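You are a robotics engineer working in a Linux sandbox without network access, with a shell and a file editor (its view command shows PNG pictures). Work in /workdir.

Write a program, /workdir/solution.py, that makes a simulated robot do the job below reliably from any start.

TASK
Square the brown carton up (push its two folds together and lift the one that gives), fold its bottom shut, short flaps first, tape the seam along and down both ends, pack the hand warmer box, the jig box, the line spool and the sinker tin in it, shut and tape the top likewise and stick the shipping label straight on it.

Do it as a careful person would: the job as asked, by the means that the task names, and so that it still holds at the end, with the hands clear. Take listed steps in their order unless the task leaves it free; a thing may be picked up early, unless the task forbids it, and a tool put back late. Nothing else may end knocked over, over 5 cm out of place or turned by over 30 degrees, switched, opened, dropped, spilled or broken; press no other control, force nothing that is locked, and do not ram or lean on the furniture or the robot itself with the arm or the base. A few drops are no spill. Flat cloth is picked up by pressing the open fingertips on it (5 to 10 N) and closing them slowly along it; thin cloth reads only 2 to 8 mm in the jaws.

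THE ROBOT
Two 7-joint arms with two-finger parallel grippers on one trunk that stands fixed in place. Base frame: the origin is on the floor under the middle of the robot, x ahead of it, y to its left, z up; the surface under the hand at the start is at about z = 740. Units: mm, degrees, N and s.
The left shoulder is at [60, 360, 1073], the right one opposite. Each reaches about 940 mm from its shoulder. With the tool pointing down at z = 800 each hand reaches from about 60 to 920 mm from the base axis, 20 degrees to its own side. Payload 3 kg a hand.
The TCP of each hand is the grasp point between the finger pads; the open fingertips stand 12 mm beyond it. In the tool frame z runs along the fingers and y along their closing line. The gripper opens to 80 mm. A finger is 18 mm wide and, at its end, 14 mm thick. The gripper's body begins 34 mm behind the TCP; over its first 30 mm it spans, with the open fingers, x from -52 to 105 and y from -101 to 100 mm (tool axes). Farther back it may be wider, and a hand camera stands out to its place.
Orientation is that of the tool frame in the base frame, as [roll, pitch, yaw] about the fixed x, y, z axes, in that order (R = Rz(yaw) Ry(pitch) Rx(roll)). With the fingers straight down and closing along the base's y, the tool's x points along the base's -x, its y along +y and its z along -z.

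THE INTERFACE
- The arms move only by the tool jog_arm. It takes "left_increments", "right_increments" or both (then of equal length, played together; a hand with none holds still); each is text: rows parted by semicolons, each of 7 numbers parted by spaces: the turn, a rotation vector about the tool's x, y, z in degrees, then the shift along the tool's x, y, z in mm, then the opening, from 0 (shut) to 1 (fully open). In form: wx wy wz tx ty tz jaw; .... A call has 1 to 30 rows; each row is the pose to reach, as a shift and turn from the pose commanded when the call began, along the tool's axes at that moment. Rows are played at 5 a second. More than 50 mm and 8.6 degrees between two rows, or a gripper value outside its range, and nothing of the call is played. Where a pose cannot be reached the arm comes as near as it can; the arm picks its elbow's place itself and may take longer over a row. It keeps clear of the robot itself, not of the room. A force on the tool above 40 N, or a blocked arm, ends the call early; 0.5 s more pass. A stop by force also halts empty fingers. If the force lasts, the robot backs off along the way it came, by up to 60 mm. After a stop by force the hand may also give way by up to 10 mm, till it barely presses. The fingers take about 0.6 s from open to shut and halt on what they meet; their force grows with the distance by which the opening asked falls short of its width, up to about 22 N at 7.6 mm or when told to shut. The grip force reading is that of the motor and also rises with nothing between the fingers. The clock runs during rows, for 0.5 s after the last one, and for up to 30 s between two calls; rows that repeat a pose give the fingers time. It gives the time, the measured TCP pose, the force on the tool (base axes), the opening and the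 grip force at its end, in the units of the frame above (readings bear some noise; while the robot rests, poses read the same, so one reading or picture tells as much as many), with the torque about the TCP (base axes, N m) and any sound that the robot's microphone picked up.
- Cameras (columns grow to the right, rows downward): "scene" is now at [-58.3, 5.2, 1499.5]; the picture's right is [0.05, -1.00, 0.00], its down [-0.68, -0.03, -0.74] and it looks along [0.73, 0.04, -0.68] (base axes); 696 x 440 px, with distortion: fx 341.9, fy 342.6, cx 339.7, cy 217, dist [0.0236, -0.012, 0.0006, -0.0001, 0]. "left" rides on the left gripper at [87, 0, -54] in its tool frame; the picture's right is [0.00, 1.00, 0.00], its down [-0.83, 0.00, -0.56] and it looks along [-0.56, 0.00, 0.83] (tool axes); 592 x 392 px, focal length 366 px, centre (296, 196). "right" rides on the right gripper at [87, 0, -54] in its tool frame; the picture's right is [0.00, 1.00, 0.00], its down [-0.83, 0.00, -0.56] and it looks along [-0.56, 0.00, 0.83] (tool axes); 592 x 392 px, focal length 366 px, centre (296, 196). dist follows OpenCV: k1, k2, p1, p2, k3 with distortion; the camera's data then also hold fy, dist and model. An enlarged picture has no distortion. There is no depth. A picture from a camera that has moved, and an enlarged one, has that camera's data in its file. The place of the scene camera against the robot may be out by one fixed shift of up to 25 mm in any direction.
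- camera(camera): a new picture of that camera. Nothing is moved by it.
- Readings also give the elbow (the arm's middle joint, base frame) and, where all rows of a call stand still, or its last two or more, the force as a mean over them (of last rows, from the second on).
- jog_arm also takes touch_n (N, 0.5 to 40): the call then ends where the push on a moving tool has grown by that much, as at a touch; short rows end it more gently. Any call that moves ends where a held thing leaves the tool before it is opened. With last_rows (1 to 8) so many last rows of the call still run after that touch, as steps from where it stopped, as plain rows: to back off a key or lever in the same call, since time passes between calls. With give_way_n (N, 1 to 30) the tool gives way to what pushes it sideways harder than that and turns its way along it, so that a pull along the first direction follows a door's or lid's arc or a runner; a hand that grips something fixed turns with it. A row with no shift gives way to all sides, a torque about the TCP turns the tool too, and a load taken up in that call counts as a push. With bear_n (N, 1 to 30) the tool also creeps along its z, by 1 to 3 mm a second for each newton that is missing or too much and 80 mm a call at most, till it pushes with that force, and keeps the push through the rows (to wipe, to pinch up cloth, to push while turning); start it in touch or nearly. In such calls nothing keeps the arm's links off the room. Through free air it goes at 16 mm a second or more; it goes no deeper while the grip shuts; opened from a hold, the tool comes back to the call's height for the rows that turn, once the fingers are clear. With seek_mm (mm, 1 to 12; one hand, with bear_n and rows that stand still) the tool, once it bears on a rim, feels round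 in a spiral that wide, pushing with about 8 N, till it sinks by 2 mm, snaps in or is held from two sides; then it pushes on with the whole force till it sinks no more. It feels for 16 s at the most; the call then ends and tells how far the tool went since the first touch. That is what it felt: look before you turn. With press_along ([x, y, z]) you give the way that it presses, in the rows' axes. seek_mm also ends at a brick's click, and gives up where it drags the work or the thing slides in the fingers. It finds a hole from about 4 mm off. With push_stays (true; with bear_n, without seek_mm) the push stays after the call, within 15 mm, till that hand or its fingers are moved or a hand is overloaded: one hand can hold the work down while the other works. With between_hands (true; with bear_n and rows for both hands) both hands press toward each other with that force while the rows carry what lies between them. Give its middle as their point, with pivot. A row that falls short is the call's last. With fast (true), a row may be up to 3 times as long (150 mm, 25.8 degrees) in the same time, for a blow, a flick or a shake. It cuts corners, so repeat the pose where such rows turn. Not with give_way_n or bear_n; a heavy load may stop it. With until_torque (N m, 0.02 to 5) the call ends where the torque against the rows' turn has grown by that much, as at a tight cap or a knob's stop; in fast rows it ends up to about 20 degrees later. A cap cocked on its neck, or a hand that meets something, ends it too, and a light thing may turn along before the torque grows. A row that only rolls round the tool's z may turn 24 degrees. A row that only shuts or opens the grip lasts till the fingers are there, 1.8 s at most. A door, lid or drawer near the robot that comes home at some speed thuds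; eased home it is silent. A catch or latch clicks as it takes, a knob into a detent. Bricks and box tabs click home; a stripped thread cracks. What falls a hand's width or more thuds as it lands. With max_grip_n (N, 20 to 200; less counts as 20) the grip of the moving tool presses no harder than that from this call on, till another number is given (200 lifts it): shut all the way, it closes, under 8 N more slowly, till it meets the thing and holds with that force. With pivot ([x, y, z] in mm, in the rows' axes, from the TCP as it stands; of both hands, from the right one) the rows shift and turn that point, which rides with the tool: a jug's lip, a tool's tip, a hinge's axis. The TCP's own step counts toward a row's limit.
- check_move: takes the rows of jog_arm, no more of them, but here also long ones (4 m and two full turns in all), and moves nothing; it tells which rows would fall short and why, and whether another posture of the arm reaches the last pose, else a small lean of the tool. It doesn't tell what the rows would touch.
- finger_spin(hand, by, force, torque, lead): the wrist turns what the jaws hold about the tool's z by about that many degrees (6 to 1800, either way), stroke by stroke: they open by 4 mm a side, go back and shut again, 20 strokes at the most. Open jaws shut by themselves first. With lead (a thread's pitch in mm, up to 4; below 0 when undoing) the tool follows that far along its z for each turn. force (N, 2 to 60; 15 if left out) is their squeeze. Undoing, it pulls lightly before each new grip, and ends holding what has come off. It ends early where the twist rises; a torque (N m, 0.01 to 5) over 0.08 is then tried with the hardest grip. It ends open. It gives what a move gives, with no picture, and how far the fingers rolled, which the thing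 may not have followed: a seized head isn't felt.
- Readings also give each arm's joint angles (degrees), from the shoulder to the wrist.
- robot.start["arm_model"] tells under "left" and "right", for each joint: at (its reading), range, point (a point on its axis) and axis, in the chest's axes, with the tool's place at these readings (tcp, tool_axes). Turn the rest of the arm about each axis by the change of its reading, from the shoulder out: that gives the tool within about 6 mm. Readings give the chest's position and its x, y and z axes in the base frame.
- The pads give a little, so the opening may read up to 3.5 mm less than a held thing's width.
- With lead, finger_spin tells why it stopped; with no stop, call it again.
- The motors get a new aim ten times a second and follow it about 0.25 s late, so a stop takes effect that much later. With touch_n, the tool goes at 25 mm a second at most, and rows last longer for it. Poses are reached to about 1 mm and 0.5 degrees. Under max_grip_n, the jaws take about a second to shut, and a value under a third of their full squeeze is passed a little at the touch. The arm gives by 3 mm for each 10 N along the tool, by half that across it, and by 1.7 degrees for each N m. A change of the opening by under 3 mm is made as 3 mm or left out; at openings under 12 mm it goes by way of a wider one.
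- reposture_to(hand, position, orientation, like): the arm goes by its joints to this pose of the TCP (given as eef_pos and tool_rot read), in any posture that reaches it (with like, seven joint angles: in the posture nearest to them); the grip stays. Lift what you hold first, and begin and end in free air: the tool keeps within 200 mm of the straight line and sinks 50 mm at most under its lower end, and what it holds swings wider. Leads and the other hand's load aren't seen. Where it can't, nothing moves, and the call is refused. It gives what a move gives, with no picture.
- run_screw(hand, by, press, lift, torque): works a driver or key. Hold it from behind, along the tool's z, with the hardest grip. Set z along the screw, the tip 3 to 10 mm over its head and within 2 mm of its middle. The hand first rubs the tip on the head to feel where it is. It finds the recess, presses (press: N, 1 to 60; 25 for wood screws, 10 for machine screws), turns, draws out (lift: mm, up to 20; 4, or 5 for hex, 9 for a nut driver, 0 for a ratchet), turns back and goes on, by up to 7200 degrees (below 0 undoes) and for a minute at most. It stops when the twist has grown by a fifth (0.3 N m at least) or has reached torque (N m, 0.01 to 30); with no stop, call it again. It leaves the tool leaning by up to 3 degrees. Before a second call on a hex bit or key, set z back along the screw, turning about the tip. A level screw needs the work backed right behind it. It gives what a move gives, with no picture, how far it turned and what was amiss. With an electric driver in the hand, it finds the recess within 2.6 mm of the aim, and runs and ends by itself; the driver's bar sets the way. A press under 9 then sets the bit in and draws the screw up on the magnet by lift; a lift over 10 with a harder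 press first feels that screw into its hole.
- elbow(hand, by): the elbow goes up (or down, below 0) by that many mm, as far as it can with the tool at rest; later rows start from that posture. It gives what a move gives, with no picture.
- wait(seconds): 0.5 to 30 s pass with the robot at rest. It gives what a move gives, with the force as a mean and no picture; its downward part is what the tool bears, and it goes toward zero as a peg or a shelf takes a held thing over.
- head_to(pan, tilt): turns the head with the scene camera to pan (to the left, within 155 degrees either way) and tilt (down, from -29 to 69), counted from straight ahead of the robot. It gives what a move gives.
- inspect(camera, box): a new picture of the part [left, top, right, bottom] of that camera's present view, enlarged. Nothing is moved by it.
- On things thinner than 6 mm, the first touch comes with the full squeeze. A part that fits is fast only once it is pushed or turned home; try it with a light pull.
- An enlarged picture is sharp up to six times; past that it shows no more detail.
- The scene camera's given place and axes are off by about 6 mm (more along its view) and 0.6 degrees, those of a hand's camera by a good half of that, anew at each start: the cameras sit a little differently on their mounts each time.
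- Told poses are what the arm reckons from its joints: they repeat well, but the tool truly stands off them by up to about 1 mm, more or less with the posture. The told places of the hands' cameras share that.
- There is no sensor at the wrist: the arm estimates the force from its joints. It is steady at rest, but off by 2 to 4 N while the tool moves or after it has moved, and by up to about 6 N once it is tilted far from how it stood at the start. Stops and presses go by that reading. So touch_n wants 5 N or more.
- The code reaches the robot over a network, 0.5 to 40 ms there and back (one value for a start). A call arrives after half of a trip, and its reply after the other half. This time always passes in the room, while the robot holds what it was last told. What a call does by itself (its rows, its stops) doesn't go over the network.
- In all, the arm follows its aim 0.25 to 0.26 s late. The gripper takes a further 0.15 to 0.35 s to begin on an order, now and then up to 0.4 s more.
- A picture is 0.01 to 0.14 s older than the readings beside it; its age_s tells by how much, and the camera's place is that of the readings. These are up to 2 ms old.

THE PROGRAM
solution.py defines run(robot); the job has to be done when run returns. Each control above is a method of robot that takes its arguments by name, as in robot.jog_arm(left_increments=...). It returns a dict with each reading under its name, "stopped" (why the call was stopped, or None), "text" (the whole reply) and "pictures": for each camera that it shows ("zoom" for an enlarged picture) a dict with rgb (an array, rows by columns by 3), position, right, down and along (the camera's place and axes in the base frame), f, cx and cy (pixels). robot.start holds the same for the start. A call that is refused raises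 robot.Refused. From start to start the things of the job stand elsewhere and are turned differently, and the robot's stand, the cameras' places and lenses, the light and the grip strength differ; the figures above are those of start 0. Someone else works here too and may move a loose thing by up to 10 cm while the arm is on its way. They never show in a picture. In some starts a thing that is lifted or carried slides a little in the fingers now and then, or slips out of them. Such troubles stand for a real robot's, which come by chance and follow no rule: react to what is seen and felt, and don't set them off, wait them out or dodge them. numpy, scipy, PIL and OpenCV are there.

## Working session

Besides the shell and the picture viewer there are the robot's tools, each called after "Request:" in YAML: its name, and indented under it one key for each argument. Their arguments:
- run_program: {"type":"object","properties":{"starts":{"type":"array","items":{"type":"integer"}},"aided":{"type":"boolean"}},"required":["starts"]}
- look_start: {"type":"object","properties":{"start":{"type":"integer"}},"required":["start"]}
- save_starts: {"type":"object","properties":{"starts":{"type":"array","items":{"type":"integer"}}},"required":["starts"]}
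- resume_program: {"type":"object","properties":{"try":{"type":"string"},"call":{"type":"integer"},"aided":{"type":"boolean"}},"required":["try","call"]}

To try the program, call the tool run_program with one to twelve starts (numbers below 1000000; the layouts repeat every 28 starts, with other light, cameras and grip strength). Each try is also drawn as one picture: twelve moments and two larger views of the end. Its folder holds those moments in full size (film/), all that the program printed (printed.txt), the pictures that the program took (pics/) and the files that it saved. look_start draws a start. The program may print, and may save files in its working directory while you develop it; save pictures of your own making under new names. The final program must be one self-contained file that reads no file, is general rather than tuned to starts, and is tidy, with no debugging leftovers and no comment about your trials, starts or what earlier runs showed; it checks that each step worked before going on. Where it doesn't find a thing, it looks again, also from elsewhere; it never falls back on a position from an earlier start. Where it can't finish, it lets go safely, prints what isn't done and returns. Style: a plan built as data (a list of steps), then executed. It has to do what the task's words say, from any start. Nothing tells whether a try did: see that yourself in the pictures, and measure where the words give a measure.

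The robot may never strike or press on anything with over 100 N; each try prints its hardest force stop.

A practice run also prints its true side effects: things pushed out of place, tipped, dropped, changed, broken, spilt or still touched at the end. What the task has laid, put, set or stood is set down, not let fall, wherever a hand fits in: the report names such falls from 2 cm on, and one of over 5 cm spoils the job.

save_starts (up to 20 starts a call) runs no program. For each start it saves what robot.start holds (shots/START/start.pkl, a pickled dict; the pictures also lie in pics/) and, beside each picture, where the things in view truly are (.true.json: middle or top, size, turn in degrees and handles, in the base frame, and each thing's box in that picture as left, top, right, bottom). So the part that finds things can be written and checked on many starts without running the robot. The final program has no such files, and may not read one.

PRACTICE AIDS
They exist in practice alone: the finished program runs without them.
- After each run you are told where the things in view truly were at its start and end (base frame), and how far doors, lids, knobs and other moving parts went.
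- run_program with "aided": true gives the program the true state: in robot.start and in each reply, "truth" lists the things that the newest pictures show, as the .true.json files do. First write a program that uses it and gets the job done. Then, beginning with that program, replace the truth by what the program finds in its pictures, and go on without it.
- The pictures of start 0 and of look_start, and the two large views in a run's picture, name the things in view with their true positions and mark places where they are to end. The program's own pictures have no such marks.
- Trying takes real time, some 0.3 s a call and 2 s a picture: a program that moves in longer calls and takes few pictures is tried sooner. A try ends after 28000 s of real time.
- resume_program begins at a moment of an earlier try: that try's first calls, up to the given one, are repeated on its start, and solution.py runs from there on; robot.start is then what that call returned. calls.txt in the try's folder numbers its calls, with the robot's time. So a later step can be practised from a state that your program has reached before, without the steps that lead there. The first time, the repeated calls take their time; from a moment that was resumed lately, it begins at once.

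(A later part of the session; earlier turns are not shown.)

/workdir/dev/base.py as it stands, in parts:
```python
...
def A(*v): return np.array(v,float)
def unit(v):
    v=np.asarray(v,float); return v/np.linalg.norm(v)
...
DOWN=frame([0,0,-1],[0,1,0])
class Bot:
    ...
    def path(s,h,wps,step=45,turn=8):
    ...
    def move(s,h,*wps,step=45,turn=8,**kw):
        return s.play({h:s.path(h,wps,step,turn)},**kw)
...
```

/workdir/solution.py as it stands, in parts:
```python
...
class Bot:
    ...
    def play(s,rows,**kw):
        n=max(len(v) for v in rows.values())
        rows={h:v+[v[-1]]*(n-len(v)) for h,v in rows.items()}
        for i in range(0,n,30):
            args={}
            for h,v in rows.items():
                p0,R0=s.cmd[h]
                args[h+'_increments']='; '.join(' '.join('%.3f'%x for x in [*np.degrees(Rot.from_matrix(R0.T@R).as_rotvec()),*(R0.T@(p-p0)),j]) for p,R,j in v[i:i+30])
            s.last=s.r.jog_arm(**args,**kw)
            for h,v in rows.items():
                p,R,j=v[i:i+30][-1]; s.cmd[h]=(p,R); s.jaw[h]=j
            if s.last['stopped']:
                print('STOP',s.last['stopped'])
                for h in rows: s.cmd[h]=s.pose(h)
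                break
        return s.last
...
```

Request:
run_program:
  starts: [1]
  aided: true

```text
start 1: the program ran to its end; ended at 8 s after 10 calls; force stops 0; side effects: none; picture: runs/004_start1/film.png
truly, at the start (base frame, mm): hand warmer box middle [801.0, 170.0, 757.0], turned 7.0 degrees; brown carton inside top [676.0, -195.0, 818.0], turned -100.0 degrees; jig box middle [557.0, -24.0, 753.0], turned -173.0 degrees; line spool middle [656.0, 238.0, 752.0], turned -60.0 degrees; sinker tin middle [668.0, 31.0, 754.0], turned 74.0 degrees; shipping label middle [840.0, -2.0, 815.0], turned -76.0 degrees; brown carton back bottom flap middle [606.0, -334.0, 751.0], turned to 0.0 degrees (shut 90.0, open 0.0); brown carton right bottom flap middle [605.0, -360.0, 744.0], turned to -0.0 degrees (shut 90.0, open 0.0); brown carton back wall middle [694.0, -350.0, 751.0], turned to 178.0 degrees (shut 90.0, open 0.0); brown carton front bottom flap middle [633.0, -187.0, 742.0], turned to 0.0 degrees (shut 90.0, open 0.0); brown carton left bottom flap middle [641.0, -163.0, 748.0], turned to 0.0 degrees (shut 90.0, open 0.0); brown carton left wall middle [725.0, -178.0, 748.0], turned to 2.0 degrees (shut 90.0, open 0.0); brown carton back top flap middle [781.0, -366.0, 751.0], turned to 0.0 degrees (shut 90.0, open 0.0); brown carton front top flap middle [808.0, -218.0, 742.0], turned to 0.0 degrees (shut 90.0, open 0.0); brown carton left top flap middle [808.0, -193.0, 748.0], turned to 0.0 degrees (shut 90.0, open 0.0); blue tape gun middle [746.0, -576.0, 769.0], turned 4.0 degrees
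truly, at the end (base frame, mm): hand warmer box middle [801.0, 170.0, 757.0], turned 7.0 degrees; brown carton inside top [676.0, -195.0, 818.0], turned -100.0 degrees; jig box middle [557.0, -24.0, 753.0], turned -173.0 degrees; line spool middle [656.0, 238.0, 752.0], turned -60.0 degrees; sinker tin middle [668.0, 31.0, 754.0], turned 74.0 degrees; shipping label middle [840.0, -2.0, 815.0], turned -76.0 degrees; brown carton back top flap middle [781.0, -366.0, 751.0], turned to 0.0 degrees (shut 90.0, open 0.0); brown carton back wall middle [694.0, -350.0, 751.0], turned to 178.0 degrees (shut 90.0, open 0.0); brown carton front top flap middle [808.0, -218.0, 742.0], turned to 0.0 degrees (shut 90.0, open 0.0); brown carton left top flap middle [808.0, -193.0, 748.0], turned to 0.0 degrees (shut 90.0, open 0.0); brown carton left wall middle [725.0, -178.0, 748.0], turned to 2.0 degrees (shut 90.0, open 0.0); brown carton back bottom flap middle [606.0, -334.0, 751.0], turned to 0.0 degrees (shut 90.0, open 0.0); brown carton right bottom flap middle [605.0, -360.0, 744.0], turned to -0.0 degrees (shut 90.0, open 0.0); brown carton front bottom flap middle [633.0, -187.0, 742.0], turned to 0.0 degrees (shut 90.0, open 0.0); brown carton left bottom flap middle [641.0, -163.0, 748.0], turned to 0.0 degrees (shut 90.0, open 0.0); blue tape gun middle [746.0, -576.0, 769.0], turned 4.0 degrees
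truly, parts that move: brown carton back bottom flap turns from 90 (shut) to 0 (open) degrees: 0 at the start, 0 to 0 on the way, 0 at the end; brown carton right bottom flap turns from 90 (shut) to 0 (open) degrees: -0 at the start, -0 to -0 on the way, -0 at the end; brown carton back wall turns from 90 (shut) to 0 (open) degrees: 178 at the start, 178 to 178 on the way, 178 at the end; brown carton front bottom flap turns from 90 (shut) to 0 (open) degrees: 0 at the start, 0 to 0 on the way, 0 at the end; brown carton left bottom flap turns from 90 (shut) to 0 (open) degrees: 0 at the start, 0 to 0 on the way, 0 at the end; brown carton left wall turns from 90 (shut) to 0 (open) degrees: 2 at the start, 2 to 2 on the way, 2 at the end; brown carton back top flap turns from 90 (shut) to 0 (open) degrees: 0 at the start, 0 to 0 on the way, 0 at the end; brown carton front top flap turns from 90 (shut) to 0 (open) degrees: 0 at the start, 0 to 0 on the way, 0 at the end
ft_elbow', 'right_eef_pos', 'right_tool_rot', 'right_contact_force', 'right_wrist_torque', 'right_finger_gap', 'right_grasp_force', 'right_joint angles', 'right_elbow', 'chest position', 'chest axes', 'head pan, tilt', 'truth', 'pictures', 'arm_model'])
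time: 2.4
left_eef_pos: [450.1, 450.0, 1149.8]
left_tool_rot: [-180.0, 0.0, 180.0]
left_contact_force: [-0.4, 0.4, 0.1]
left_wrist_torque: [0.09, -0.04, -0.09]
left_finger_gap: 79.9
left_grasp_force: 0.1
left_joint angles: [-2.4, -29.1, -8.9, 135.6, -4.5, 73.3, -8.9]
left_elbow: [-23.1, 368.9, 1389.0]
right_eef_pos: [450.2, -600.1, 1150.1]
right_tool_rot: [179.8, 0.2, -180.0]
right_contact_force: [0.2, 1.8, 2.4]
right_wrist_torque: [-0.28, 0.06, -0.16]
right_finger_gap: 79.9
right_grasp_force: 0.0
right_joint angles: [-10.8, -19.3, -18.5, 126.4, -6.0, 72.0, -26.5]
right_elbow: [25.1, -380.1, 1397.0]
left joints allow a turn about the tool's z of: [250.0, -140.0]
right joints allow a turn about the tool's z of: [150.0, -230.0]
chest position: [0.2, 0.2, 1072.8]
chest axes: [[1.0, 0.0, -0.0002], [0.0, 1.0, -0.0001], [0.0002, 0.0001, 1.0]]
head pan, tilt: [3.2, 45.7]
dict_keys(['stopped', 'text', 'time', 'left_eef_pos', 'left_tool_rot', 'left_contact_force', 'left_wrist_torque', 'left_finger_gap', 'left_grasp_force', 'left_joint angles', 'left_elbow', 'right_eef_pos', 'right_tool_rot', 'right_contact_force', 'right_wrist_torque', 'right_finger_gap', 'right_grasp_force', 'right_joint angles', 'right_elbow', "left joints allow a turn about the tool's z of", "right joints allow a turn about the tool's z of", 'chest position', 'chest axes', 'head pan, tilt', 'truth', 'pictures']) dict_keys([])
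time: 3.6
left_eef_pos: [449.7, 450.2, 1150.1]
left_tool_rot: [-180.0, 0.0, 180.0]
left_contact_force: [-0.7, 0.7, 0.4]
left_wrist_torque: [0.08, -0.08, -0.06]
left_finger_gap: 79.9
left_grasp_force: 0.0
left_joint angles: [-2.4, -29.1, -9.0, 135.6, -4.5, 73.3, -8.9]
left_elbow: [-23.1, 368.9, 1389.0]
right_eef_pos: [450.0, -599.8, 1150.0]
right_tool_rot: [-180.0, 0.1, 180.0]
right_contact_force: [-0.1, 1.5, 2.1]
right_wrist_torque: [-0.18, -0.01, -0.21]
right_finger_gap: 79.9
right_grasp_force: 0.0
right_joint angles: [-10.8, -19.3, -18.4, 126.5, -6.2, 72.0, -26.3]
right_elbow: [25.1, -380.1, 1397.0]
chest position: [0.1, 0.1, 1072.8]
chest axes: [[1.0, 0.0, 0.0], [0.0, 1.0, 0.0], [0.0, 0.0, 1.0]]
head pan, tilt: [-12.0, 34.9]
taken
3.40 times; it has an f, cx and cy of its own
1.62 times; it has an f, cx and cy of its own
```

```bash
cd /workdir; ls -R runs/004_start1; cat runs/004_start1/calls.txt | cut -c1-200
```

```text
runs/004_start1:
calls.txt
film
film.png
pics
printed.txt
solution.py

runs/004_start1/film:
00_0s.png
01_0s.png
02_0s.png
03_4s.png
04_4s.png
05_4s.png
06_4s.png
07_4s.png
08_4s.png
09_8s.png
10_8s.png
11_8s.png

runs/004_start1/pics:
000_left.json
000_left.png
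000_right.json
000_right.png
000_scene.json
000_scene.png
003_scene.json
003_scene.png
004_zoom.json
004_zoom.png
005_zoom.json
005_zoom.png
007_right.json
007_right.png
009_right.json
009_right.png
010_zoom.json
010_zoom.png
1 2.4 s jog_arm
2 3.6 s head_to
3 3.6 s camera
4 3.6 s inspect
5 3.7 s inspect
6 5.8 s jog_arm
7 5.8 s camera
8 7.5 s jog_arm
9 7.6 s camera
10 7.6 s inspect
```

View /workdir/runs/004_start1/film.png

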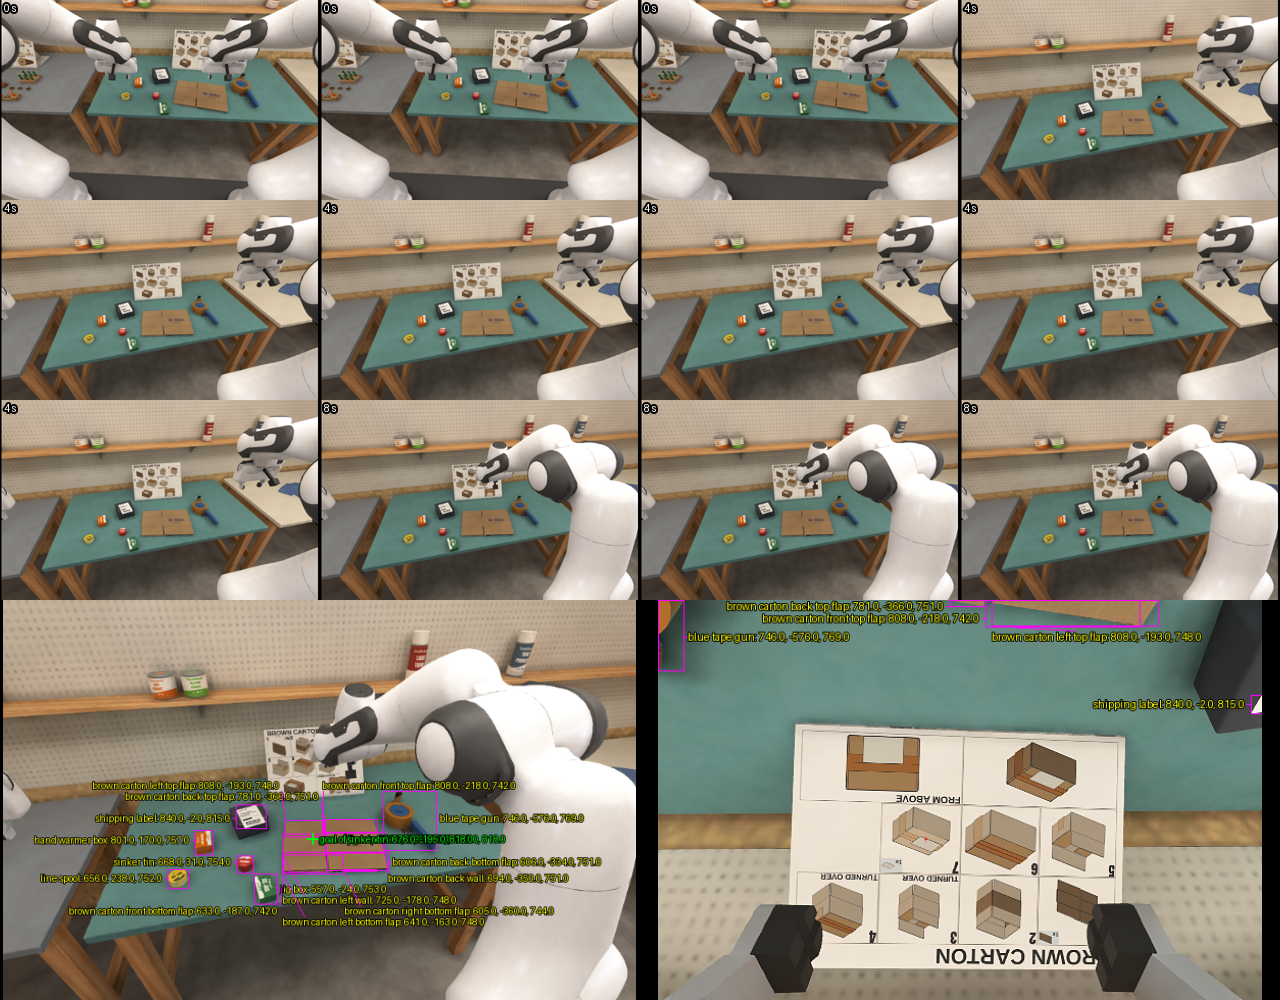

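```bash
cd /workdir; python3 -c "
from PIL import Image
p='runs/004_start1/pics/'
a=Image.open(p+'010_zoom.png').rotate(180); print(a.size)
b=Image.open(p+'004_zoom.png'); c=Image.open(p+'005_zoom.png'); d=Image.open(p+'007_right.png')
a=a.resize((a.width*2,a.height*2),Image.LANCZOS); a.save('/tmp/a.png')
W=Image.new('RGB',(1200,900)); W.paste(b,(0,0)); W.paste(c,(600,0)); W.paste(d,(0,460)); W.save('/tmp/b.png')
"
```

```text
(592, 392)
```

View /tmp/a.png

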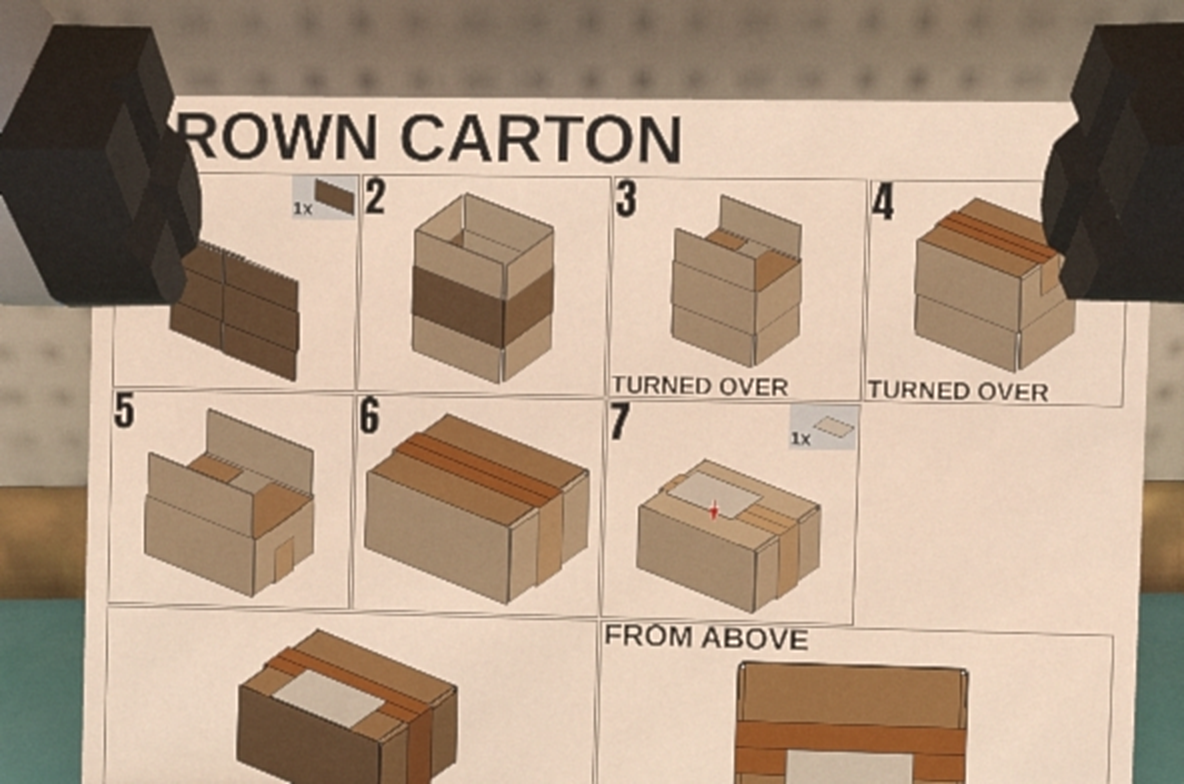

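View /tmp/b.png

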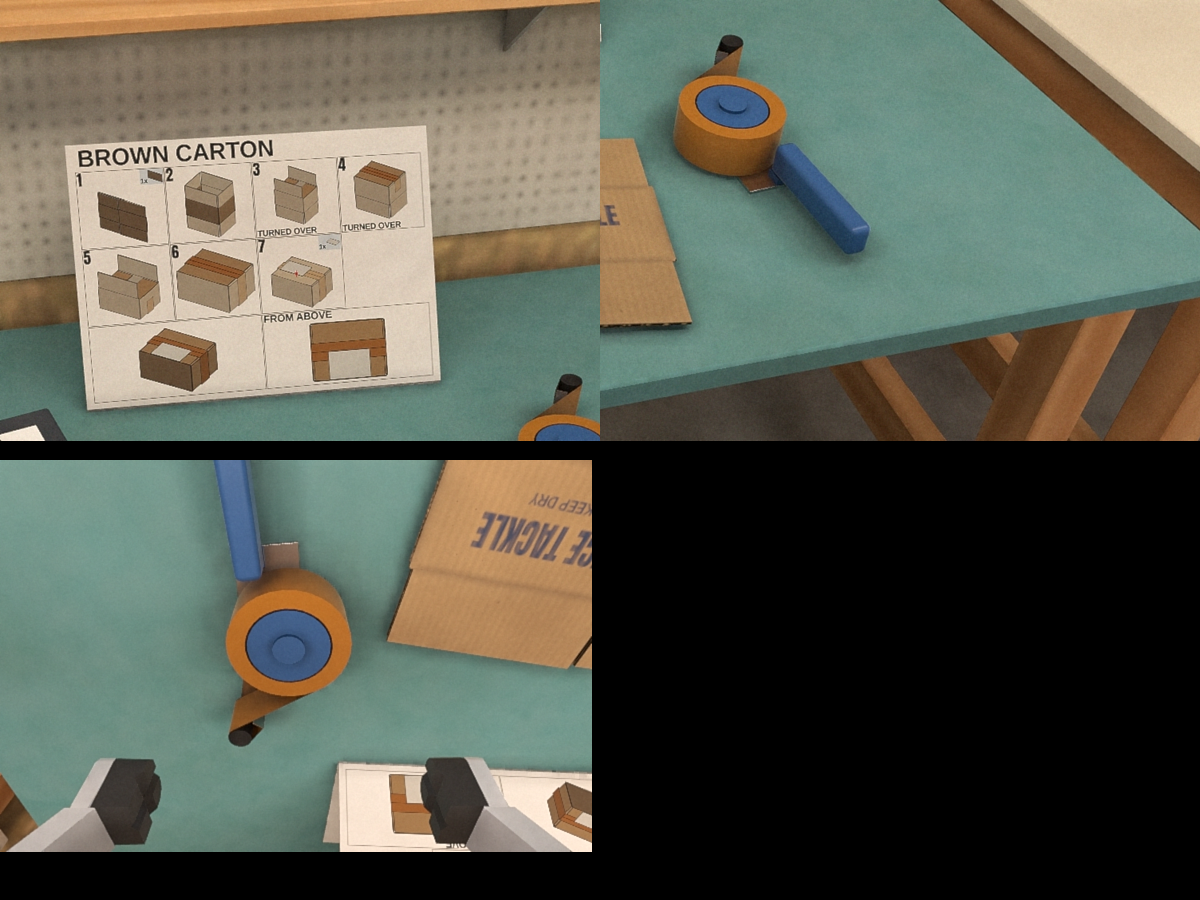

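```bash
cd /workdir; cat >> dev/base.py <<'E'
CAM_P=A(87,0,-54); CAM_R=np.column_stack([A(0,1,0),unit([-0.8272,0,-0.562]),unit([-0.562,0,0.8272])])
def cam_pose(target,dist,along,right):
    z=unit(along); x=A(*right); x=unit(x-z*(x@z)); y=np.cross(z,x)
    R=np.column_stack([x,y,z])@CAM_R.T
    return A(*target)-z*dist-R@CAM_P,R
E
cat > dev/look2.py <<'E'
def run(robot):
    b=Bot(robot)
    def shot(h,t,d,al,ri,boxes=()):
        p,R=cam_pose(t,d,al,ri)
        r=b.move(h,(p,R))
        print(h,p.round(),r[h+'_eef_pos'],r[h+'_joint angles'])
        robot.camera(camera=h)
        for bx in boxes: robot.inspect(camera=h,box=bx)
    shot('right',[760,-576,769],420,[0,0,-1],[0,1,0],[[196,40,396,300]])
    shot('right',[870,-600,769],220,[0.3,0,-1],[0,1,0],[[196,130,396,262]])
    shot('right',[850,-590,769],260,[0.4,-0.7,-0.8],[0.7,0.4,0],[[196,130,396,262]])
    b.move('right',([600,-600,1050],DOWN))
    shot('right',[820,-590,769],300,[0.3,0.7,-0.6],[-0.7,0.3,0],[[176,116,416,276]])
    shot('right',[720,-570,769],300,[0.5,0.5,-0.7],[-0.5,0.5,0],[[176,116,416,276]])
    b.move('right',([600,-500,1050],DOWN))
    shot('right',[560,-400,745],200,[0.8,0.1,-0.5],[0,1,0],[[216,146,376,246]])
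    shot('right',[590,-250,745],250,[0.8,0.1,-0.5],[0,1,0],[[176,116,416,276]])
    b.move('right',([500,-600,1050],DOWN))
    shot('left',[600,-100,745],200,[0.8,-0.1,-0.5],[0,1,0],[[216,146,376,246]])
    shot('left',[840,0,800],280,[0.8,0,-0.5],[0,1,0],[[176,116,416,276]])
    shot('left',[840,0,800],280,[0.3,-0.8,-0.5],[0.8,0.3,0],[[176,116,416,276]])
    shot('left',[840,0,815],280,[0.0,0,-1],[0,1,0],[[176,116,416,276]])
E
cat dev/base.py dev/look2.py > solution.py
cat > mont.py <<'E'
import sys,glob,os
from PIL import Image,ImageDraw
# usage: mont.py out cols scale files...
out,cols,sc=sys.argv[1],int(sys.argv[2]),float(sys.argv[3]); fs=sys.argv[4:]
ims=[Image.open(f).convert('RGB') for f in fs]
ims=[i.resize((int(i.width*sc),int(i.height*sc)),Image.LANCZOS) for i in ims]
w=max(i.width for i in ims); h=max(i.height for i in ims)
W=Image.new('RGB',(w*cols,h*((len(ims)+cols-1)//cols)))
for k,(i,f) in enumerate(zip(ims,fs)):
    d=ImageDraw.Draw(i); d.rectangle([0,0,130,12],fill='black'); d.text((1,0),os.path.basename(f),fill='yellow')
    W.paste(i,(k%cols*w,k//cols*h))
W.save(out)
E
```

```text
(no output)
```

Request:
run_program:
  starts: [1]
  aided: true

```text
start 1: the program ran to its end; ended at 33 s after 36 calls; force stops 0; side effects: none; picture: runs/005_start1/film.png
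truly, at the start (base frame, mm): hand warmer box middle [801.0, 170.0, 757.0], turned 7.0 degrees; brown carton inside top [676.0, -195.0, 818.0], turned -100.0 degrees; jig box middle [557.0, -24.0, 753.0], turned -173.0 degrees; line spool middle [656.0, 238.0, 752.0], turned -60.0 degrees; sinker tin middle [668.0, 31.0, 754.0], turned 74.0 degrees; shipping label middle [840.0, -2.0, 815.0], turned -76.0 degrees; brown carton back bottom flap middle [606.0, -334.0, 751.0], turned to 0.0 degrees (shut 90.0, open 0.0); brown carton right bottom flap middle [605.0, -360.0, 744.0], turned to -0.0 degrees (shut 90.0, open 0.0); brown carton back wall middle [694.0, -350.0, 751.0], turned to 178.0 degrees (shut 90.0, open 0.0); brown carton front bottom flap middle [633.0, -187.0, 742.0], turned to 0.0 degrees (shut 90.0, open 0.0); brown carton left bottom flap middle [641.0, -163.0, 748.0], turned to 0.0 degrees (shut 90.0, open 0.0); brown carton left wall middle [725.0, -178.0, 748.0], turned to 2.0 degrees (shut 90.0, open 0.0); brown carton back top flap middle [781.0, -366.0, 751.0], turned to 0.0 degrees (shut 90.0, open 0.0); brown carton front top flap middle [808.0, -218.0, 742.0], turned to 0.0 degrees (shut 90.0, open 0.0); brown carton left top flap middle [808.0, -193.0, 748.0], turned to 0.0 degrees (shut 90.0, open 0.0); blue tape gun middle [746.0, -576.0, 769.0], turned 4.0 degrees
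truly, at the end (base frame, mm): brown carton middle [720.0, -203.0, 742.0], turned -100.0 degrees; hand warmer box middle [801.0, 170.0, 757.0], turned 7.0 degrees; brown carton inside top [676.0, -195.0, 818.0], turned -100.0 degrees; jig box middle [557.0, -24.0, 753.0], turned -173.0 degrees; line spool middle [656.0, 238.0, 752.0], turned -60.0 degrees; sinker tin middle [668.0, 31.0, 754.0], turned 74.0 degrees; shipping label middle [840.0, -2.0, 815.0], turned -76.0 degrees; label feeder middle [865.0, 4.0, 777.0], turned -76.0 degrees; brown carton left top flap middle [808.0, -193.0, 748.0], turned to 0.0 degrees (shut 90.0, open 0.0); brown carton left wall middle [725.0, -178.0, 748.0], turned to 2.0 degrees (shut 90.0, open 0.0); brown carton left bottom flap middle [641.0, -163.0, 748.0], turned to 0.0 degrees (shut 90.0, open 0.0); brown carton front top flap middle [808.0, -218.0, 742.0], turned to 0.0 degrees (shut 90.0, open 0.0); brown carton front bottom flap middle [633.0, -187.0, 742.0], turned to 0.0 degrees (shut 90.0, open 0.0); brown carton right bottom flap middle [605.0, -360.0, 744.0], turned to -0.0 degrees (shut 90.0, open 0.0); brown carton back bottom flap middle [606.0, -334.0, 751.0], turned to 0.0 degrees (shut 90.0, open 0.0); brown carton right wall middle [689.0, -375.0, 744.0], turned to 2.0 degrees (shut 90.0, open 0.0)
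truly, parts that move: brown carton back bottom flap turns from 90 (shut) to 0 (open) degrees: 0 at the start, 0 to 0 on the way, 0 at the end; brown carton right bottom flap turns from 90 (shut) to 0 (open) degrees: -0 at the start, -0 to -0 on the way, -0 at the end; brown carton back wall turns from 90 (shut) to 0 (open) degrees: 178 at the start, 178 to 178 on the way, 178 at the end; brown carton front bottom flap turns from 90 (shut) to 0 (open) degrees: 0 at the start, 0 to 0 on the way, 0 at the end; brown carton left bottom flap turns from 90 (shut) to 0 (open) degrees: 0 at the start, 0 to 0 on the way, 0 at the end; brown carton left wall turns from 90 (shut) to 0 (open) degrees: 2 at the start, 2 to 2 on the way, 2 at the end; brown carton back top flap turns from 90 (shut) to 0 (open) degrees: 0 at the start, 0 to 0 on the way, 0 at the end; brown carton front top flap turns from 90 (shut) to 0 (open) degrees: 0 at the start, 0 to 0 on the way, 0 at the end
right [ 802. -576. 1095.] [733.8, -490.3, 1063.7] [-8.1, 56.4, -4.8, 29.7, -0.6, 117.0, -11.7]
right [ 874. -600.  902.] [800.6, -505.2, 949.3] [-9.4, 69.3, -4.1, 23.6, 1.3, 99.3, -11.3]
right [ 806. -513.  916.] [731.6, -418.9, 956.5] [11.6, 24.7, -16.5, 106.9, -3.3, 38.3, 60.5]
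right [ 766. -715.  929.] [691.7, -621.1, 967.1] [-11.6, 29.5, -17.9, 95.3, 34.1, 58.2, -113.6]
right [ 637. -653.  944.] [561.6, -558.5, 968.7] [-1.0, 3.3, -22.5, 133.6, 23.4, 36.1, -86.9]
right [ 492. -411.  836.] [427.1, -316.7, 849.8] [41.3, 10.5, -40.3, 173.8, -18.9, -32.6, 17.2]
right [ 480. -266.  863.] [412.6, -172.4, 874.8] [114.3, 11.5, -77.7, 170.2, 8.0, -18.6, 26.6]
left [532. -89. 836.] [533.0, -88.6, 836.6] [46.4, 32.6, -4.6, 115.4, -40.1, 14.9, 76.3]
left [704.   0. 934.] [703.8, -0.6, 933.9] [27.9, 33.6, 2.5, 97.4, -26.1, 30.8, 50.2]
left [791. 131. 930.] [790.6, 131.8, 929.9] [-18.1, 49.9, 42.4, 84.8, -13.6, 41.0, -51.6]
left [ 882.    0. 1001.] [820.6, 87.7, 952.9] [9.2, 69.1, 27.4, 29.6, -15.5, 82.2, -25.4]
```

```bash
cd /workdir; ls runs/005_start1/pics/*.png | xargs -n1 basename | tr '\n' ' '; p=runs/005_start1/pics; python3 mont.py /tmp/a.png 3 0.8 $(ls $p/*.png | sed -n 4,13p); python3 mont.py /tmp/b.png 3 0.8 $(ls $p/*.png | sed -n 14,30p)
```

```text
000_left.png 000_right.png 000_scene.png 002_right.png 003_zoom.png 005_right.png 006_zoom.png 009_right.png 010_zoom.png 013_right.png 014_zoom.png 017_right.png 018_zoom.png 021_right.png 022_zoom.png 025_right.png 026_zoom.png 030_left.png 031_zoom.png 033_left.png 034_zoom.png 037_left.png 038_zoom.png 040_left.png 041_zoom.png 
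```

View /tmp/a.png

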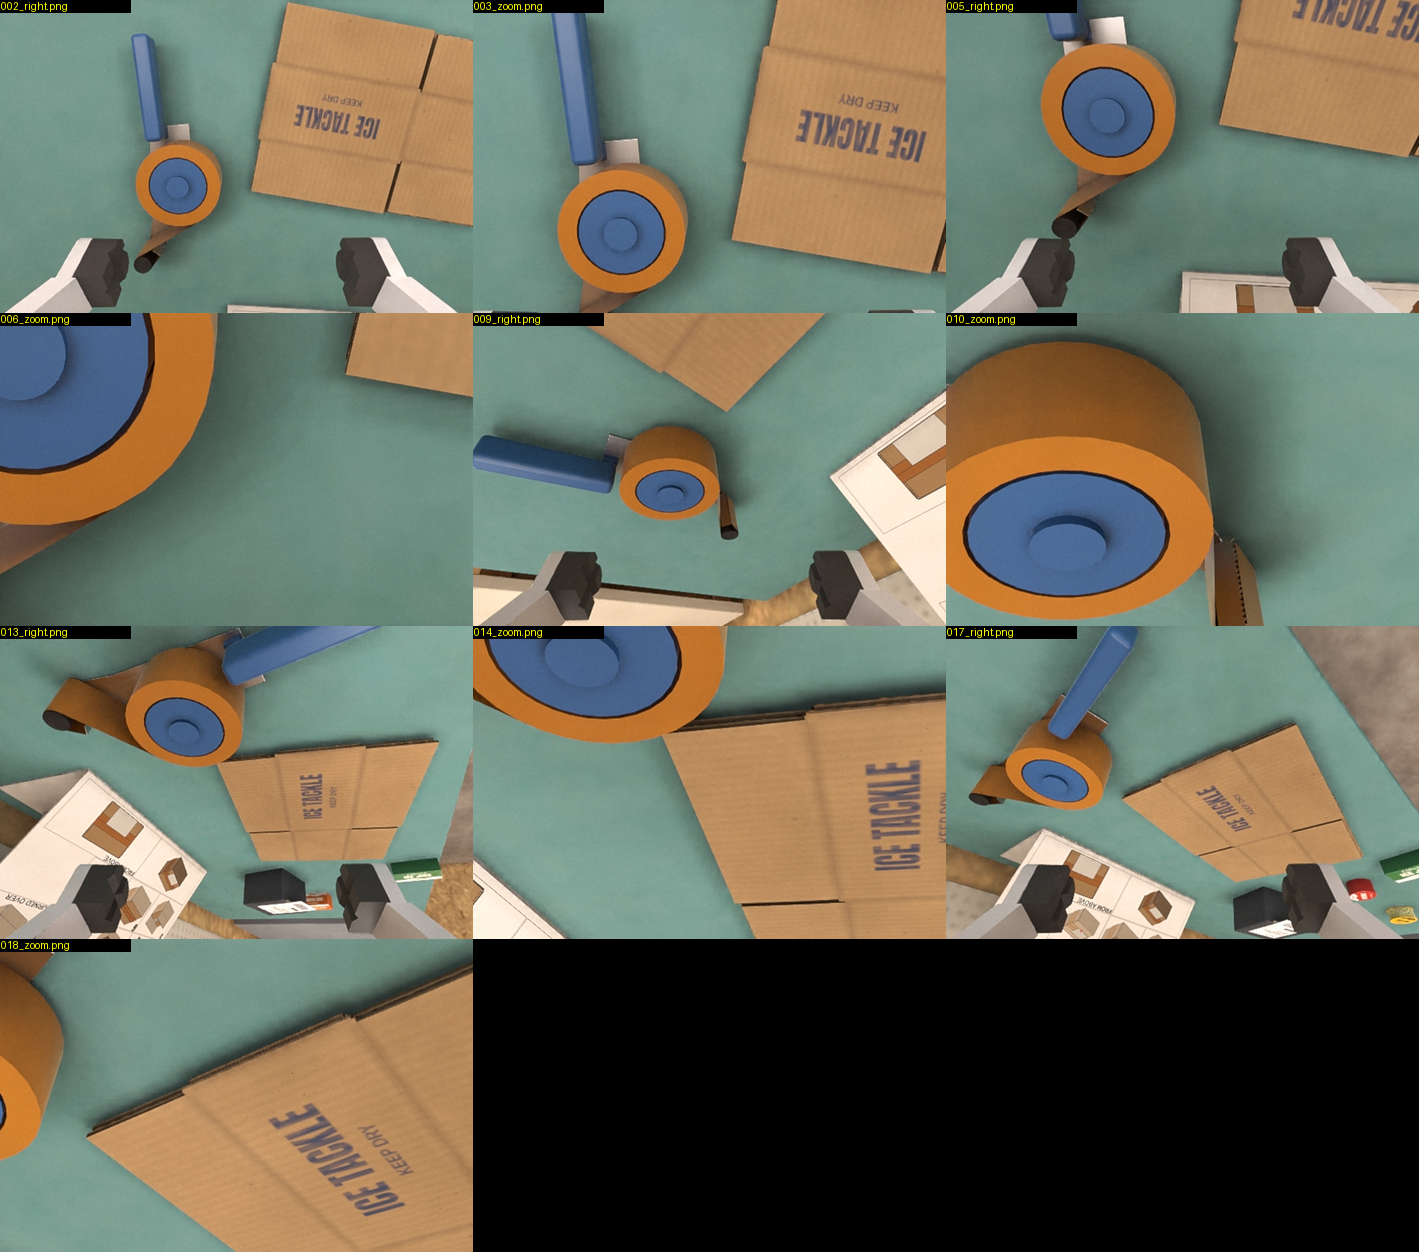

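View /tmp/b.png

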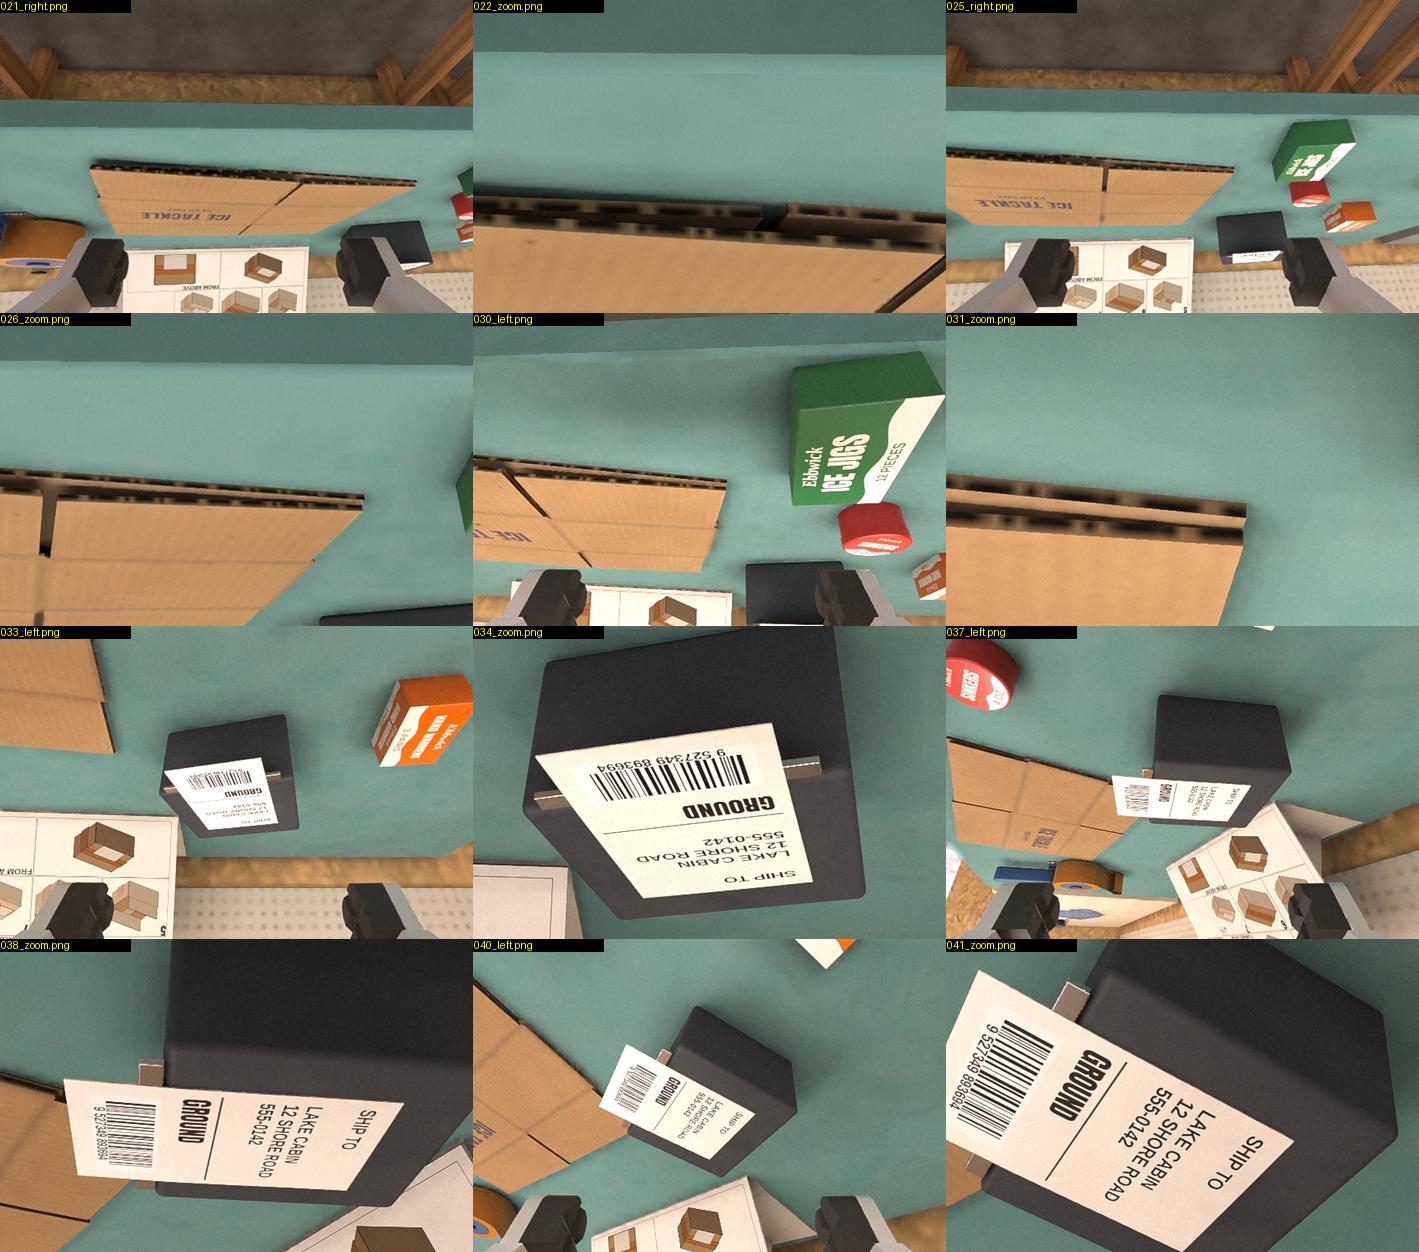

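```bash
cd /workdir; cat > dev/base.py <<'E'
import numpy as np, math, pickle
from scipy.spatial.transform import Rotation as Rot
import cv2
def A(*v): return np.array(v,float)
def unit(v):
    v=np.asarray(v,float); return v/np.linalg.norm(v)
def rot(axis,deg): return Rot.from_rotvec(unit(axis)*math.radians(deg)).as_matrix()
def frame(z,y=None,x=None):
    z=unit(z)
    if y is not None:
        y=np.asarray(y,float); y=unit(y-z*(y@z)); x=np.cross(y,z)
    else:
        x=np.asarray(x,float); x=unit(x-z*(x@z)); y=np.cross(z,x)
    return np.column_stack([x,y,z])
X,Y,Z=np.eye(3)
DOWN=frame([0,0,-1],[0,1,0])
def ang(R0,R1): return math.degrees(np.linalg.norm(Rot.from_matrix(R0.T@R1).as_rotvec()))
class Kin:
    def __init__(s,start,h):
        m=start['arm_model'][h]; C=A(*start['chest position'])
        s.at=A(*m['at']); s.rng=np.array(m['range'],float); s.pt=np.array(m['point'])+C
        s.ax=np.array([unit(a) for a in m['axis']]); s.tcp=A(*m['tcp'])+C; s.R=Rot.from_matrix(np.array(m['tool_axes']).T).as_matrix()
    def fk(s,q):
        Rs=Rot.from_rotvec(s.ax*np.radians(q-s.at)[:,None]).as_matrix()
        R=np.eye(3); t=np.zeros(3); P=[];W=[]
        for i in range(7):
            P.append(R@s.pt[i]+t); W.append(R@s.ax[i])
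            t=t+R@(s.pt[i]-Rs[i]@s.pt[i]); R=R@Rs[i]
        return R@s.tcp+t,R@s.R,np.array(P),np.array(W)
    def ik(s,p,R,q,iters=60,margin=3,null=0.0):
        q=np.array(q,float); lo=s.rng[:,0]+margin; hi=s.rng[:,1]-margin
        for it in range(iters):
            p0,R0,P,W=s.fk(q)
            e=np.r_[(p-p0)/300,Rot.from_matrix(R@R0.T).as_rotvec()]
            if np.abs(e).max()<5e-4 and (not null or it>15): break
            J=np.vstack([np.cross(W,p0-P).T/300,W.T]); w=np.ones(7)
            for _ in range(3):
                Jw=J*w; Pi=Jw.T@np.linalg.inv(Jw@Jw.T+1e-3*np.eye(6)); dq=np.degrees(Pi@e)
                bad=((q+dq<lo)&(dq<0))|((q+dq>hi)&(dq>0))
                if not bad.any(): break
                w[bad]=0.02
            if null:
                u=(2*q-lo-hi)/(hi-lo); dq-=null*(np.eye(7)-Pi@Jw)@(u**5)*20
            q=np.clip(q+dq*min(1,15/max(np.abs(dq).max(),1e-9)),lo,hi)
        p0,R0,_,_=s.fk(q)
        return q,np.linalg.norm(p-p0)+5*ang(R0,R)
class Bot:
    def __init__(s,robot):
        s.r=robot; s.last=robot.start; s.cmd={}; s.jaw={}
        s.kin={h:Kin(robot.start,h) for h in ('left','right')} if 'arm_model' in robot.start else None
        for h in ('left','right'):
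            s.cmd[h]=s.pose(h); s.jaw[h]=min(1,s.last[h+'_finger_gap']/80)
    def pose(s,h):
        return A(*s.last[h+'_eef_pos']),Rot.from_euler('xyz',s.last[h+'_tool_rot'],degrees=True).as_matrix()
    def path(s,h,wps,step=45,turn=8):
        p,R=s.cmd[h]; j=s.jaw[h]; out=[]
        for w in wps:
            p1=p if w[0] is None else A(*w[0]); R1=R if len(w)<2 or w[1] is None else w[1]; j=j if len(w)<3 or w[2] is None else w[2]
            rv=Rot.from_matrix(R.T@R1).as_rotvec()
            n=max(1,math.ceil(np.linalg.norm(p1-p)/step),math.ceil(math.degrees(np.linalg.norm(rv))/turn))
            for i in range(1,n+1): out.append((p+(p1-p)*i/n,R@Rot.from_rotvec(rv*i/n).as_matrix(),j))
            p,R=p1,R1
        return out
    def play(s,rows,**kw):
        n=max(len(v) for v in rows.values())
        rows={h:v+[v[-1]]*(n-len(v)) for h,v in rows.items()}
        for i in range(0,n,30):
            args={}
            for h,v in rows.items():
                p0,R0=s.cmd[h]
                args[h+'_increments']='; '.join(' '.join('%.3f'%x for x in [*np.degrees(Rot.from_matrix(R0.T@R).as_rotvec()),*(R0.T@(p-p0)),j]) for p,R,j in v[i:i+30])
            s.last=s.r.jog_arm(**args,**kw)
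            for h,v in rows.items():
                p,R,j=v[i:i+30][-1]; s.cmd[h]=(p,R); s.jaw[h]=j
                pm,Rm=s.pose(h)
                if not s.last['stopped'] and (np.linalg.norm(pm-p)>12 or ang(R,Rm)>4):
                    print('SHORT',h,p.round(),pm.round(),round(ang(R,Rm),1),s.last[h+'_joint angles'],s.last['text'][:0]); s.cmd[h]=(pm,Rm)
            if s.last['stopped']:
                print('STOP',s.last['stopped'])
                for h in rows: s.cmd[h]=s.pose(h)
                break
        return s.last
    def move(s,h,*wps,step=45,turn=8,**kw):
        return s.play({h:s.path(h,wps,step,turn)},**kw)
    def both(s,l,r,step=45,turn=8,**kw):
        return s.play({'left':s.path('left',l,step,turn),'right':s.path('right',r,step,turn)},**kw)
    def goto(s,h,p,R,like=None):
        kw={} if like is None else {'like':[float(x) for x in like]}
        s.last=s.r.reposture_to(hand=h,position=[float(x) for x in p],orientation=[float(x) for x in Rot.from_matrix(R).as_euler('xyz',degrees=True)],**kw)
        s.cmd[h]=(A(*p),R) if not s.last['stopped'] else s.pose(h)
        if s.last['stopped']: print('STOP',s.last['stopped'])
        return s.last
    def st(s,tag=''):
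        r=s.last
        print(tag,'t',r['time'],*['%s %s F%s T%s g%s/%s'%(h[0].upper(),r[h+'_eef_pos'],r[h+'_contact_force'],r[h+'_wrist_torque'],r[h+'_finger_gap'],r[h+'_grasp_force']) for h in ('left','right')],*[l for l in r['text'].split('\n') if 'sound' in l or 'hear' in l])
def truth(r):
    t=r['truth']; t=t['things'] if isinstance(t,dict) else t
    return {x['name']:x for x in t}
def angles(r):
    T=truth(r); out=[]
    for k,v in T.items():
        if 'now' in v: out.append('%s=%g'%(''.join(w[0] for w in k.split()[2:]),v['now']))
    if 'brown carton inside' in T: out.append('in=%s/%s'%(T['brown carton inside'].get('top'),T['brown carton inside'].get('yaw')))
    if 'brown carton' in T: out.append('c=%s/%s/%s'%(T['brown carton']['centre'],T['brown carton']['yaw'],T['brown carton']['tilt']))
    return ' '.join(sorted(out))
CAM_P=A(87,0,-54); CAM_R=np.column_stack([A(0,1,0),unit([-0.8272,0,-0.562]),unit([-0.562,0,0.8272])])
def cam_pose(target,dist,along,right):
    z=unit(along); x=A(*right); x=unit(x-z*(x@z)); y=np.cross(z,x)
    R=np.column_stack([x,y,z])@CAM_R.T
    return A(*target)-z*dist-R@CAM_P,R
def project(pic,P):
    d=np.asarray(P,float)-A(*pic['position']); z=d@A(*pic['along']); x=d@A(*pic['right'])/z; y=d@A(*pic['down'])/z
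    if pic.get('dist') is not None:
        k1,k2,p1,p2,k3=pic['dist']; r2=x*x+y*y; k=1+k1*r2+k2*r2*r2+k3*r2**3
        x,y=x*k+2*p1*x*y+p2*(r2+2*x*x),y*k+p1*(r2+2*y*y)+2*p2*x*y
    return np.stack([pic['cx']+pic['f']*x,pic['cy']+pic.get('fy',pic['f'])*y],-1)
def zoom_at(b,P,half,cam='scene'):
    pic=b.cams[cam] if hasattr(b,'cams') and cam in b.cams else b.r.start['pictures'][cam]
    u,v=project(pic,P); w=half*pic['f']/np.linalg.norm(A(*P)-A(*pic['position'])); h=w*0.64
    H,W=pic['rgb'].shape[:2]
    u=min(max(u,w),W-w); v=min(max(v,h),H-h)
    return b.r.inspect(camera=cam,box=[int(u-w),int(v-h),int(u+w),int(v+h)])
E
cat > dev/look3.py <<'E'
def run(robot):
    b=Bot(robot)
    def shot(h,t,d,al,ri,boxes=()):
        p,R=cam_pose(t,d,al,ri)
        r=b.move(h,(p,R))
        print(h,p.round(),r[h+'_eef_pos'],r[h+'_joint angles'], b.kin[h].fk(A(*r[h+'_joint angles']))[0].round(1))
        robot.camera(camera=h)
        for bx in boxes: robot.inspect(camera=h,box=bx)
    # gun of start 18: [661,-571] yaw 15
    g=A(661,-571,769); ex=rot(Z,15)@X; ey=rot(Z,15)@Y
    shot('right',g+ex*40,330,[0,0,-1],ey,[[196,196,396,330]])
    shot('right',g+ex*135-ey*30,150,[0.05,0,-1],ey,[[216,143,376,249]])
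    shot('right',g+ex*135-ey*30,200,-ey*0.8-Z*0.9-ex*0.1,ex,[[216,143,376,249]])
    shot('right',g+ex*135-ey*30,200,-ey*0.8-Z*0.9-ex*0.5,ex,[[216,143,376,249]])
    b.move('right',([600,-600,1000],DOWN))
    shot('right',g+ex*135-ey*30,200,ey*0.8-Z*0.8+ex*0.2,-ex,[[216,143,376,249]])
    shot('right',g-ex*50,300,ey*0.8-Z*0.8+ex*0.2,-ex,[])
    b.move('right',([500,-400,1000],DOWN))
    # the hands look at each other
    for yaw in (0,90,):
        b.move('right',([560,-200,1050],rot(Z,yaw)@DOWN,1 if yaw==0 else 0))
        print(b.last['right_eef_pos'],b.last['right_tool_rot'])
        shot('left',[560,-200,1100],400,[0,-1,0],[1,0,0],[[176,116,416,276]])
E
cat dev/base.py dev/look3.py > solution.py
```

```text
(no output)
```

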